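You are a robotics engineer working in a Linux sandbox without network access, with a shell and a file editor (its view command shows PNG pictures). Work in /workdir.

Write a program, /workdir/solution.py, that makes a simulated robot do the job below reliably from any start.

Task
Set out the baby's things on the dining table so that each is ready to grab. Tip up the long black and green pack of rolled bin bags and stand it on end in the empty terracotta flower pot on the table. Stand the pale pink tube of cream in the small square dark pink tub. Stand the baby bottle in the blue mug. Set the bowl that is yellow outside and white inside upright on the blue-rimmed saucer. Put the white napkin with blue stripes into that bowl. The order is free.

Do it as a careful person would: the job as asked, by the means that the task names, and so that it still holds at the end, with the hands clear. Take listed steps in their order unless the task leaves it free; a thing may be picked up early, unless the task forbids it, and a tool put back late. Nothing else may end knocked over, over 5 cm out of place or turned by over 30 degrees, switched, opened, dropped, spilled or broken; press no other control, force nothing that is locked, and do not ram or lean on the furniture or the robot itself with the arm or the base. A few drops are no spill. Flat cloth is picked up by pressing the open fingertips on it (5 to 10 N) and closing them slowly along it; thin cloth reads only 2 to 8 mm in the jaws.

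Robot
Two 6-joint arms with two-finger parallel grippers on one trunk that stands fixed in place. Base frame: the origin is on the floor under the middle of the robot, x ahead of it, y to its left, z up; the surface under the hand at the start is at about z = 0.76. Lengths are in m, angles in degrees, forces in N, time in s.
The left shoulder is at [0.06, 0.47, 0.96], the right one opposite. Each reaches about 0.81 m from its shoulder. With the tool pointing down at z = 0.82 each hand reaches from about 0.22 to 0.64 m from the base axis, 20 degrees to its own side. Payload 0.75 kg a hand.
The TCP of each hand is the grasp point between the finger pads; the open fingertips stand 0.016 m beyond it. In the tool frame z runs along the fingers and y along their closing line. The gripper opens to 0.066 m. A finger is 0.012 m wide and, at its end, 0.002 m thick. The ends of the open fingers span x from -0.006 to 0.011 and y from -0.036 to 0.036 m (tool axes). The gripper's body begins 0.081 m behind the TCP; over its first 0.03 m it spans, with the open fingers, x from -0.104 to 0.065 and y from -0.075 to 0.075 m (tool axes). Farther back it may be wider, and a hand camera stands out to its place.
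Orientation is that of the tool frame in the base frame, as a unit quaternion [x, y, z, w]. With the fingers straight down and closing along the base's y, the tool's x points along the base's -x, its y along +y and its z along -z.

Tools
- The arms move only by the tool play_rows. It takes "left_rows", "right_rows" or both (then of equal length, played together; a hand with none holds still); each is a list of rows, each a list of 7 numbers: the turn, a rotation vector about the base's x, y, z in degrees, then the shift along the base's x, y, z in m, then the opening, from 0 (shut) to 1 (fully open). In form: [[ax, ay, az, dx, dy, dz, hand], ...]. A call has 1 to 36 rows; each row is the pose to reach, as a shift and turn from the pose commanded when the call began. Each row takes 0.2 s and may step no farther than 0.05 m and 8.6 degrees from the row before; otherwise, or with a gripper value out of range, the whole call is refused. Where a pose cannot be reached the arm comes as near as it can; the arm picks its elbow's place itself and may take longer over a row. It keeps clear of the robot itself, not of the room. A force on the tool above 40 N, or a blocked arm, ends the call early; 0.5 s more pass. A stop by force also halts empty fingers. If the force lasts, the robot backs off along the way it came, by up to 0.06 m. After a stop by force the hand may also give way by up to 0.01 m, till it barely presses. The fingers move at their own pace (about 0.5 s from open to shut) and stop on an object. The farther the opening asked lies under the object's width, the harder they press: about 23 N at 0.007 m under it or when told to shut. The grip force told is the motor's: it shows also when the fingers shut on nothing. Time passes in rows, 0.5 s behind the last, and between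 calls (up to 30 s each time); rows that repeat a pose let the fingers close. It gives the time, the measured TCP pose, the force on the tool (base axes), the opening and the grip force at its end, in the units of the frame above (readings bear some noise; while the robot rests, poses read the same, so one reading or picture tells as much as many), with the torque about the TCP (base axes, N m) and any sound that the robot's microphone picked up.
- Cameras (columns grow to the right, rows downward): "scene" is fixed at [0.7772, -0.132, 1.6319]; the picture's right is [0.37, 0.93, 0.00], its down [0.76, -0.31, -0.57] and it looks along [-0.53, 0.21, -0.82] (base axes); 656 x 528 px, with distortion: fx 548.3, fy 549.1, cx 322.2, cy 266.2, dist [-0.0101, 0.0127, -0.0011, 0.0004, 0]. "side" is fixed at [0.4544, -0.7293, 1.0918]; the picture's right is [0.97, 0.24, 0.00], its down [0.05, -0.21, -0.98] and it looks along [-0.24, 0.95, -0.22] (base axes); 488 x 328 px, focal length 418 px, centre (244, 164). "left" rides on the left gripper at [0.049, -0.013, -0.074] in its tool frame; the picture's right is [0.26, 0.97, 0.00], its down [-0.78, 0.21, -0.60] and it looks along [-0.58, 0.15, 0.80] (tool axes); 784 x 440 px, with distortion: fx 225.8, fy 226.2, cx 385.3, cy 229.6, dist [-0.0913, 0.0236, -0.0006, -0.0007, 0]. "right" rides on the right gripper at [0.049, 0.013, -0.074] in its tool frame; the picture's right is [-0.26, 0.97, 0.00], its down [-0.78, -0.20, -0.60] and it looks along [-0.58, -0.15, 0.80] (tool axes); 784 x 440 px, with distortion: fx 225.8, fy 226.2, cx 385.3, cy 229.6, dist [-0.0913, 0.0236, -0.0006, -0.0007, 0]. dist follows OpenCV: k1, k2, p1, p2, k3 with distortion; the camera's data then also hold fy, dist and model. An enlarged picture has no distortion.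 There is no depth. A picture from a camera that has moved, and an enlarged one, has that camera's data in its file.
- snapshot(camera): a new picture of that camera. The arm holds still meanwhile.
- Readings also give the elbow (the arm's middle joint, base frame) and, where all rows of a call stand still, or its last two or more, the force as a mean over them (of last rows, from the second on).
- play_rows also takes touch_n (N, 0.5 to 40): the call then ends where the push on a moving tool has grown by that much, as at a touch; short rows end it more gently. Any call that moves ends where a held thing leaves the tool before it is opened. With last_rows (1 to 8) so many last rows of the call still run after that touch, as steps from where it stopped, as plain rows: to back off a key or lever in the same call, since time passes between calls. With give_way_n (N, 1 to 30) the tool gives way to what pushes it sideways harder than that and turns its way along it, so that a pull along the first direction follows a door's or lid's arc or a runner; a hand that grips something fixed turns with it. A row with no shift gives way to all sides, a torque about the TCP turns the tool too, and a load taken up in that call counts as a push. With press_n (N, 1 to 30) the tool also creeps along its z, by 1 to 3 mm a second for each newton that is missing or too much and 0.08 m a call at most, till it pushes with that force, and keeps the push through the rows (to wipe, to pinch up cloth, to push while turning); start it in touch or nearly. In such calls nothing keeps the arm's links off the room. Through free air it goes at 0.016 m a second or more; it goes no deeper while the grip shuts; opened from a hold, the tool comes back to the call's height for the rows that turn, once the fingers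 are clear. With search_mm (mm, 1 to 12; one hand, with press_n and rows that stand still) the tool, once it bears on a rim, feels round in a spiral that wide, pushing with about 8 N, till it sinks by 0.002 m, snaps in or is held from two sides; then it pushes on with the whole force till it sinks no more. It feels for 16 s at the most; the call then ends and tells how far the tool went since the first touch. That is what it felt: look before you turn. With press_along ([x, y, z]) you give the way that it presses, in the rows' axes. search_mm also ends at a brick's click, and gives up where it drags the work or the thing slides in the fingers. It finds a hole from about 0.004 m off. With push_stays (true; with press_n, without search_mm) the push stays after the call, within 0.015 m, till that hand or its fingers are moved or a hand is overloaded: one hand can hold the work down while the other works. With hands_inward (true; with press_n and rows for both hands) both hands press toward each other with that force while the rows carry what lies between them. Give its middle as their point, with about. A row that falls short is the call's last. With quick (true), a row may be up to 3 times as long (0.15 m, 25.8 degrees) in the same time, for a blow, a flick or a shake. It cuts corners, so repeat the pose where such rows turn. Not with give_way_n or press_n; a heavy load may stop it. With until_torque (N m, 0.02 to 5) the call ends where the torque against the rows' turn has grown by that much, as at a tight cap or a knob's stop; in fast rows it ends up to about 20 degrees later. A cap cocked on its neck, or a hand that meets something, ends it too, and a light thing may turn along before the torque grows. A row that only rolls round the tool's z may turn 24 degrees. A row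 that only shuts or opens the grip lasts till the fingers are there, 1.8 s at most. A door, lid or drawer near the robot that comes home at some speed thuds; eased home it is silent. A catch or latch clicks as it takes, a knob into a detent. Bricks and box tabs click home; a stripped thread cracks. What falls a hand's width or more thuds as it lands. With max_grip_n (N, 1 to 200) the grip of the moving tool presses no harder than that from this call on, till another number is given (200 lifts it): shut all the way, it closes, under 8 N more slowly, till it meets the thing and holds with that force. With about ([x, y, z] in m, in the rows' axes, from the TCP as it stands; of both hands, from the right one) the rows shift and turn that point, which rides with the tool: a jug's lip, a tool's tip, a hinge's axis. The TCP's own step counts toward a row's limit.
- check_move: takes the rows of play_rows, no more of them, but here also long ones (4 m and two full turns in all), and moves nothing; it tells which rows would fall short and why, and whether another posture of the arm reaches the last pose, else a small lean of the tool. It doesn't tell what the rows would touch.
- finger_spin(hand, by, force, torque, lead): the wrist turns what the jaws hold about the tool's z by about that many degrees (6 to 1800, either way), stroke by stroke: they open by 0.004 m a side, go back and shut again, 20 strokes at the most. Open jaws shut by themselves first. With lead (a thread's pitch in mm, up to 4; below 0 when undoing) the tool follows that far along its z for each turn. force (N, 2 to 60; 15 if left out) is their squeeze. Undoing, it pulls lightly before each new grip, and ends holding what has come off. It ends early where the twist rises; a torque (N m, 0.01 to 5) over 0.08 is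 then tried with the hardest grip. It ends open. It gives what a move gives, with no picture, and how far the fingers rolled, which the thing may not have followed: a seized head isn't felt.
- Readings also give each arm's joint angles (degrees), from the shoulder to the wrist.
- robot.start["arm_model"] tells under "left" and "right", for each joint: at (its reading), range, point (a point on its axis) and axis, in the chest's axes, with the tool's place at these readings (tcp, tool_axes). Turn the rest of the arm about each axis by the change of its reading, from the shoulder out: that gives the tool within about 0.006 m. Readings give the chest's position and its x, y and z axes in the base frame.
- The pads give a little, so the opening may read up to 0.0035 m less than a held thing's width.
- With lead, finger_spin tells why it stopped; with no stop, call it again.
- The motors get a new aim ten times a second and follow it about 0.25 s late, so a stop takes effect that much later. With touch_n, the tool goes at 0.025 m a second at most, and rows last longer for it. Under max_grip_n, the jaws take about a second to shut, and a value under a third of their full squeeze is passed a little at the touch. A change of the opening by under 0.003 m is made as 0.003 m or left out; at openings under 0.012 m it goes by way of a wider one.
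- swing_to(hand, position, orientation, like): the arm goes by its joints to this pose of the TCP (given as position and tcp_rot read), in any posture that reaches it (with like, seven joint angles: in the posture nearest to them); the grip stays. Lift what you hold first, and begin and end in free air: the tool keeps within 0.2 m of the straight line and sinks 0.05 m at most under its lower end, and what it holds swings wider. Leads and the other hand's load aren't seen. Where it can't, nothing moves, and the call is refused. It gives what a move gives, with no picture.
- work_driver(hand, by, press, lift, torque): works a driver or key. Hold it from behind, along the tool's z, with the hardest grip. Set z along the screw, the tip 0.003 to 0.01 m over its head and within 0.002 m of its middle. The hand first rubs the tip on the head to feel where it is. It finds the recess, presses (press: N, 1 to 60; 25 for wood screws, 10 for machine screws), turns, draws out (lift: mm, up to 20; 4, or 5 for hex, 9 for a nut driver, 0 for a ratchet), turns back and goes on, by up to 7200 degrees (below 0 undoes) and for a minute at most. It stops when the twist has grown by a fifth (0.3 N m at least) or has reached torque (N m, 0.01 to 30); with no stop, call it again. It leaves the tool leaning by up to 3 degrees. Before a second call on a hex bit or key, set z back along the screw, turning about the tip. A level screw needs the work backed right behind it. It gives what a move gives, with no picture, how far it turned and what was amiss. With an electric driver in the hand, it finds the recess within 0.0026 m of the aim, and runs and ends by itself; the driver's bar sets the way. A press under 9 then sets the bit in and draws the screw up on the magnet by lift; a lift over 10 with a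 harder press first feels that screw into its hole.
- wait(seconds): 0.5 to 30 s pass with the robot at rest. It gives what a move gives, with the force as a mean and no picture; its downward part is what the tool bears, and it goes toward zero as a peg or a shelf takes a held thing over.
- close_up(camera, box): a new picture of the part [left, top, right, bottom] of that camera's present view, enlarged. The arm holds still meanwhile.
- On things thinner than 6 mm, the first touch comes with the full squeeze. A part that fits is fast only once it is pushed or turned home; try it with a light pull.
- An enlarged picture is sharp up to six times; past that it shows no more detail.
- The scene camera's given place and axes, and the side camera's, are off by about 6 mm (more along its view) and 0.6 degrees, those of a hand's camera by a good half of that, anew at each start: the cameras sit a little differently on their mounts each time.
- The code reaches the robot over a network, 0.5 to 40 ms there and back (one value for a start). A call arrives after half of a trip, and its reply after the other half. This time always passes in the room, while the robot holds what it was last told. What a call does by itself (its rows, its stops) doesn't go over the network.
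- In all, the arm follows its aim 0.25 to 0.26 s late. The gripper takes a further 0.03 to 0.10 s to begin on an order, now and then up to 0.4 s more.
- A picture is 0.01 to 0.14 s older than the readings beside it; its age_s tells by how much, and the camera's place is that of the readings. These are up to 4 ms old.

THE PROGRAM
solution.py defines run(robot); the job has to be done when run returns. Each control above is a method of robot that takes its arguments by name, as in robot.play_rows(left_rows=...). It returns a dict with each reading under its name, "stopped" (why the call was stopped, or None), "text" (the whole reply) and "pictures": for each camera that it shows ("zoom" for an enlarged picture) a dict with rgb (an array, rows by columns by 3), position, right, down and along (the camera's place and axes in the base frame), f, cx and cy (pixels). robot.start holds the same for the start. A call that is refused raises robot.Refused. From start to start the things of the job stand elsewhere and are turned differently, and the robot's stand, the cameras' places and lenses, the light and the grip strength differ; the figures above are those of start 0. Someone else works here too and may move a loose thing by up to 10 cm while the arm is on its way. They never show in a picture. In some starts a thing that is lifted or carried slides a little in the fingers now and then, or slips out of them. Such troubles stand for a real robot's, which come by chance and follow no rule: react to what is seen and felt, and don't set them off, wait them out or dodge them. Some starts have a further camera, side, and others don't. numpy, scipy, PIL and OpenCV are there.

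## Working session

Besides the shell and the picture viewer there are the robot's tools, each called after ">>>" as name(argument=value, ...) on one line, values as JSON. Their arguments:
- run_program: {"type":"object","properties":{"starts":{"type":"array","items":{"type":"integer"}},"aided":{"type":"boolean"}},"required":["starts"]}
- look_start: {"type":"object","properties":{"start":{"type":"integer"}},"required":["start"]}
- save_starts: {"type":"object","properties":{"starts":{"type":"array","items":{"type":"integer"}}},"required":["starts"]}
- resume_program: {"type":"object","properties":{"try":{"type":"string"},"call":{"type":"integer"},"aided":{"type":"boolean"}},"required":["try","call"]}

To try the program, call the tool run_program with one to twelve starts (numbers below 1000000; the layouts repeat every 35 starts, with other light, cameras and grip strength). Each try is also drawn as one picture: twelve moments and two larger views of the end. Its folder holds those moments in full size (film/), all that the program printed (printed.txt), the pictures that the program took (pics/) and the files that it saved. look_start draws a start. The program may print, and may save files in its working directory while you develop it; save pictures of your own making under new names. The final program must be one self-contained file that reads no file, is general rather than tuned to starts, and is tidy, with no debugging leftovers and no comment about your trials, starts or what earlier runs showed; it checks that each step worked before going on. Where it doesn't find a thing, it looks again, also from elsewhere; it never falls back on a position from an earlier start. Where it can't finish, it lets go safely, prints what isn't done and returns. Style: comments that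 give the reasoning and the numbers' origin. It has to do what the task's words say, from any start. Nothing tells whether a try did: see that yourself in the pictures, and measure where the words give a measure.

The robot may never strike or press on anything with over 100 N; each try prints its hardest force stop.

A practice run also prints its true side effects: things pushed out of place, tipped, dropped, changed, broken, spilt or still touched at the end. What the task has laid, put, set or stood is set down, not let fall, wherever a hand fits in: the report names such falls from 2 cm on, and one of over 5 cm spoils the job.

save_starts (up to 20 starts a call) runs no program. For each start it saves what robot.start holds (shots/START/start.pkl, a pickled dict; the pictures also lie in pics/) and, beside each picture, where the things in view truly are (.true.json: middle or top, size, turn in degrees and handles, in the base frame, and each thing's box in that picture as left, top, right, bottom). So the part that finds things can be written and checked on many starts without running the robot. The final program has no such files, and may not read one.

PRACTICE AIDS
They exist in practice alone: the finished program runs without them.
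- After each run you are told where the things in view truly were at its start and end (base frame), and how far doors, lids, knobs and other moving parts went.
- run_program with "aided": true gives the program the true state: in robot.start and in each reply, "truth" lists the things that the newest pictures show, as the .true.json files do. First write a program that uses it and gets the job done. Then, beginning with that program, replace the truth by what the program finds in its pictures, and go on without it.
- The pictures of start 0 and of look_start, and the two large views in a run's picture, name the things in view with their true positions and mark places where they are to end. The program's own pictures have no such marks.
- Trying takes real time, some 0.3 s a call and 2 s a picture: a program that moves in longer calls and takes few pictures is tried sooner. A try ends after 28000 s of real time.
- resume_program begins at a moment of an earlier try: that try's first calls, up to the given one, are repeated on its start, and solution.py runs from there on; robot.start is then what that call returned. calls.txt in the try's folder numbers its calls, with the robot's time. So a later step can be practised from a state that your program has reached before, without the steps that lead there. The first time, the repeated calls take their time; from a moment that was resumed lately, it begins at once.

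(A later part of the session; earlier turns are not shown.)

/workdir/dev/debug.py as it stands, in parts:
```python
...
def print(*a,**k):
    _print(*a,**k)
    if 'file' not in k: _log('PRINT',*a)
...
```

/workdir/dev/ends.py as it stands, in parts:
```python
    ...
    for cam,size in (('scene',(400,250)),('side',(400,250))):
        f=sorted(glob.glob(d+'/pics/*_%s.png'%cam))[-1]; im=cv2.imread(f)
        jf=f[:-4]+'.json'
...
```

View /workdir/runs/035_start119/film.png

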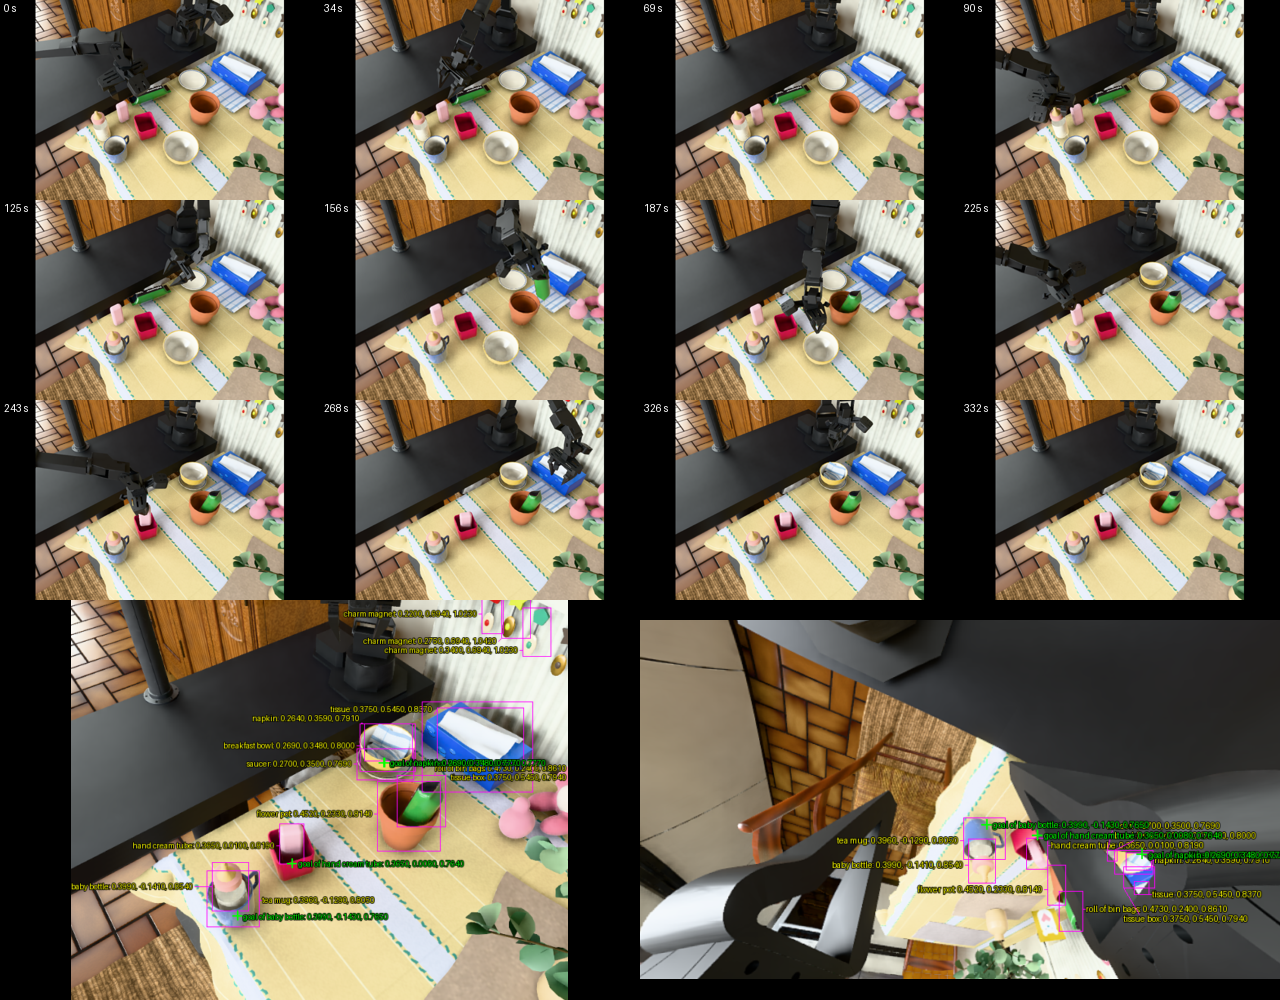

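View /workdir/runs/035_start128/film.png

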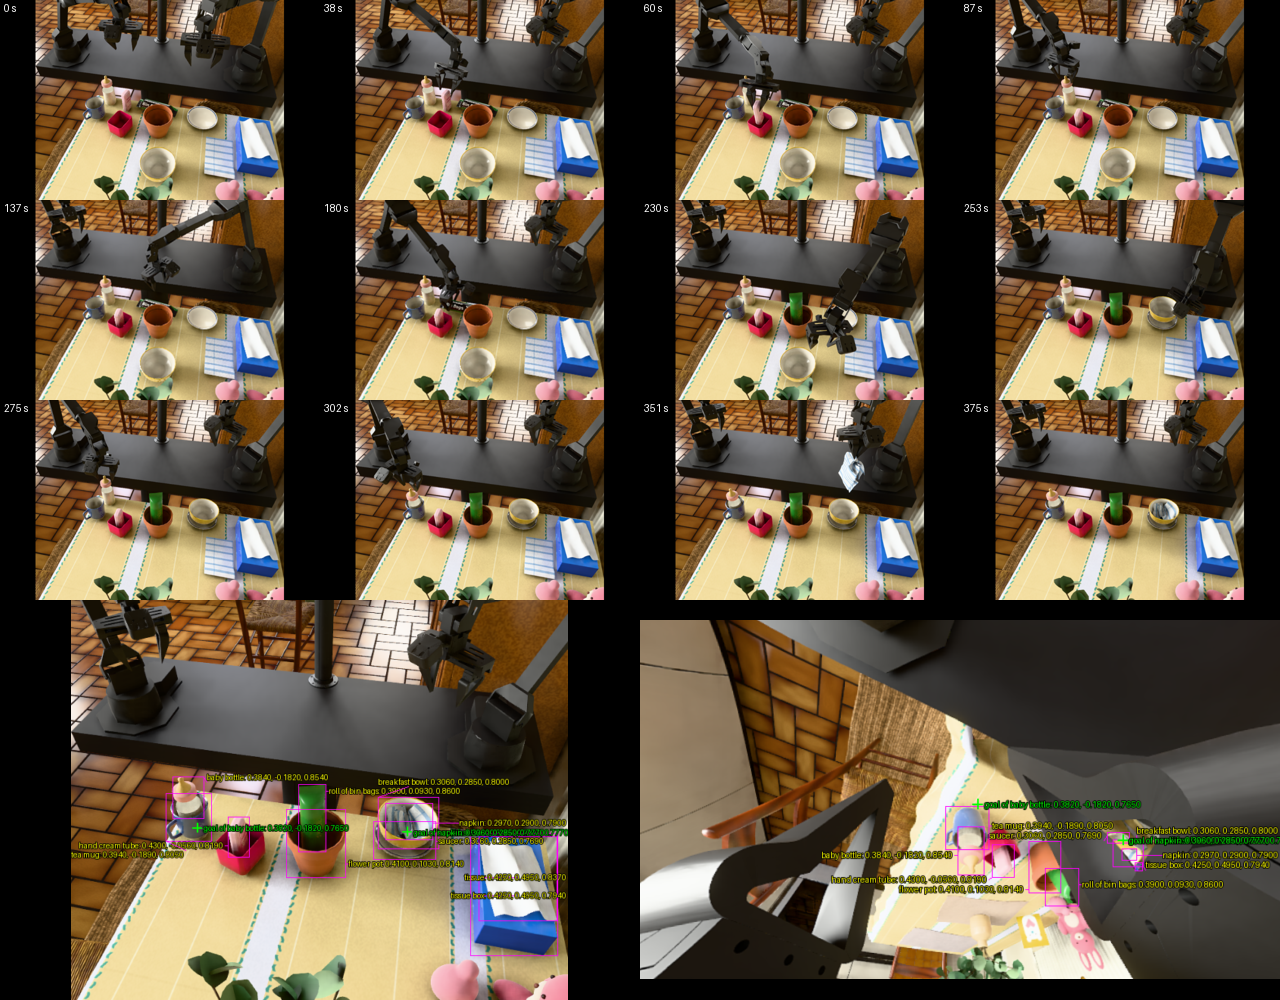

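```bash
cd /workdir && head -c 1500 runs/035_start119/calls.txt; echo; grep -n -i "stop\|left the" runs/035_start119/calls.txt runs/035_start128/calls.txt runs/035_start121/calls.txt runs/035_start120/calls.txt | cut -c1-260 | head -40; wc -l runs/035_start1*/calls.txt
```

```text
1 3.8 s play_rows
2 5.5 s play_rows
3 8.1 s play_rows
4 8.2 s snapshot
5 11.8 s play_rows
6 15.6 s play_rows
7 15.6 s snapshot
8 19.3 s play_rows
9 19.4 s snapshot
10 19.4 s snapshot
11 19.5 s snapshot
12 19.6 s snapshot
13 31.9 s play_rows
14 33.6 s play_rows
15 33.6 s snapshot
16 33.7 s snapshot
17 33.8 s snapshot
18 36.0 s play_rows
19 36.0 s snapshot
20 36.1 s snapshot
21 36.1 s snapshot
22 38.3 s play_rows
23 38.4 s snapshot
24 38.4 s snapshot
25 38.5 s snapshot
26 40.7 s play_rows
27 43.6 s play_rows
28 45.4 s play_rows
29 45.4 s snapshot
30 45.5 s snapshot
31 45.5 s snapshot
32 49.9 s play_rows
33 51.9 s play_rows
34 54.7 s play_rows
35 56.4 s play_rows
36 62.7 s play_rows
37 64.5 s play_rows
38 64.5 s snapshot
39 64.6 s snapshot
40 64.6 s snapshot
41 69.3 s snapshot
42 69.4 s snapshot
43 69.5 s snapshot
44 77.7 s play_rows
45 79.4 s play_rows
46 79.5 s snapshot
47 79.5 s snapshot
48 79.6 s snapshot
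49 81.8 s play_rows
50 81.8 s snapshot
51 81.9 s snapshot
52 81.9 s snapshot
53 84.0 s play_rows
54 84.0 s snapshot
55 84.1 s snapshot
56 84.2 s snapshot
57 86.3 s play_rows
58 88.5 s play_rows
59 90.2 s play_rows
60 90.2 s snapshot
61 90.3 s snapshot
62 90.3 s snapshot
63 96.0 s play_rows
64 96.0 s snapshot
65 96.1 s snapshot
66 96.1 s snapshot
67 98.6 s play_rows
68 98.6 s snapshot
69 98.7 s snapshot
70 98.8 s snapshot
71 101.9 s play_rows
72 103.4 s play_rows
73 104.6 s play_rows
74 106.3 s play_rows
75 108.5 s play_rows
76 108.5 s snapshot
77 108.6 s snapshot
78 108.6 s
  201 runs/035_start117/calls.txt
  227 runs/035_start118/calls.txt
  229 runs/035_start119/calls.txt
  227 runs/035_start120/calls.txt
  224 runs/035_start121/calls.txt
  214 runs/035_start122/calls.txt
  223 runs/035_start123/calls.txt
  222 runs/035_start124/calls.txt
  273 runs/035_start125/calls.txt
  256 runs/035_start126/calls.txt
  250 runs/035_start127/calls.txt
  240 runs/035_start128/calls.txt
 2786 total
```

```bash
cd /workdir && cat > dev/sheet.py <<'EOF'
import sys,glob,cv2,numpy as np,json,os
d=sys.argv[1]; cam=sys.argv[2]
fs=sorted(glob.glob(d+'/pics/*_%s.png'%cam))
a=int(sys.argv[3]) if len(sys.argv)>3 else 0; b=int(sys.argv[4]) if len(sys.argv)>4 else 9999
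fs=[f for f in fs if a<=int(os.path.basename(f).split('_')[0])<=b]
T=[]
for f in fs:
    im=cv2.imread(f); k=260/im.shape[1]; im=cv2.resize(im,(260,int(im.shape[0]*k)),interpolation=cv2.INTER_AREA)
    cv2.putText(im,os.path.basename(f).split('_')[0],(3,14),0,.5,(0,255,255),2); T.append(im)
n=7
T+=[0*T[0]]*(-len(T)%n)
cv2.imwrite('view/sheet.png' if len(sys.argv)<6 else sys.argv[5],np.vstack([np.hstack(T[i:i+n]) for i in range(0,len(T),n)]))
print(len(fs))
EOF
python3 dev/sheet.py runs/035_start119 side 0 9999 view/s119.png; python3 dev/sheet.py runs/035_start128 side 0 9999 view/s128.png
```

```text
42
44
```

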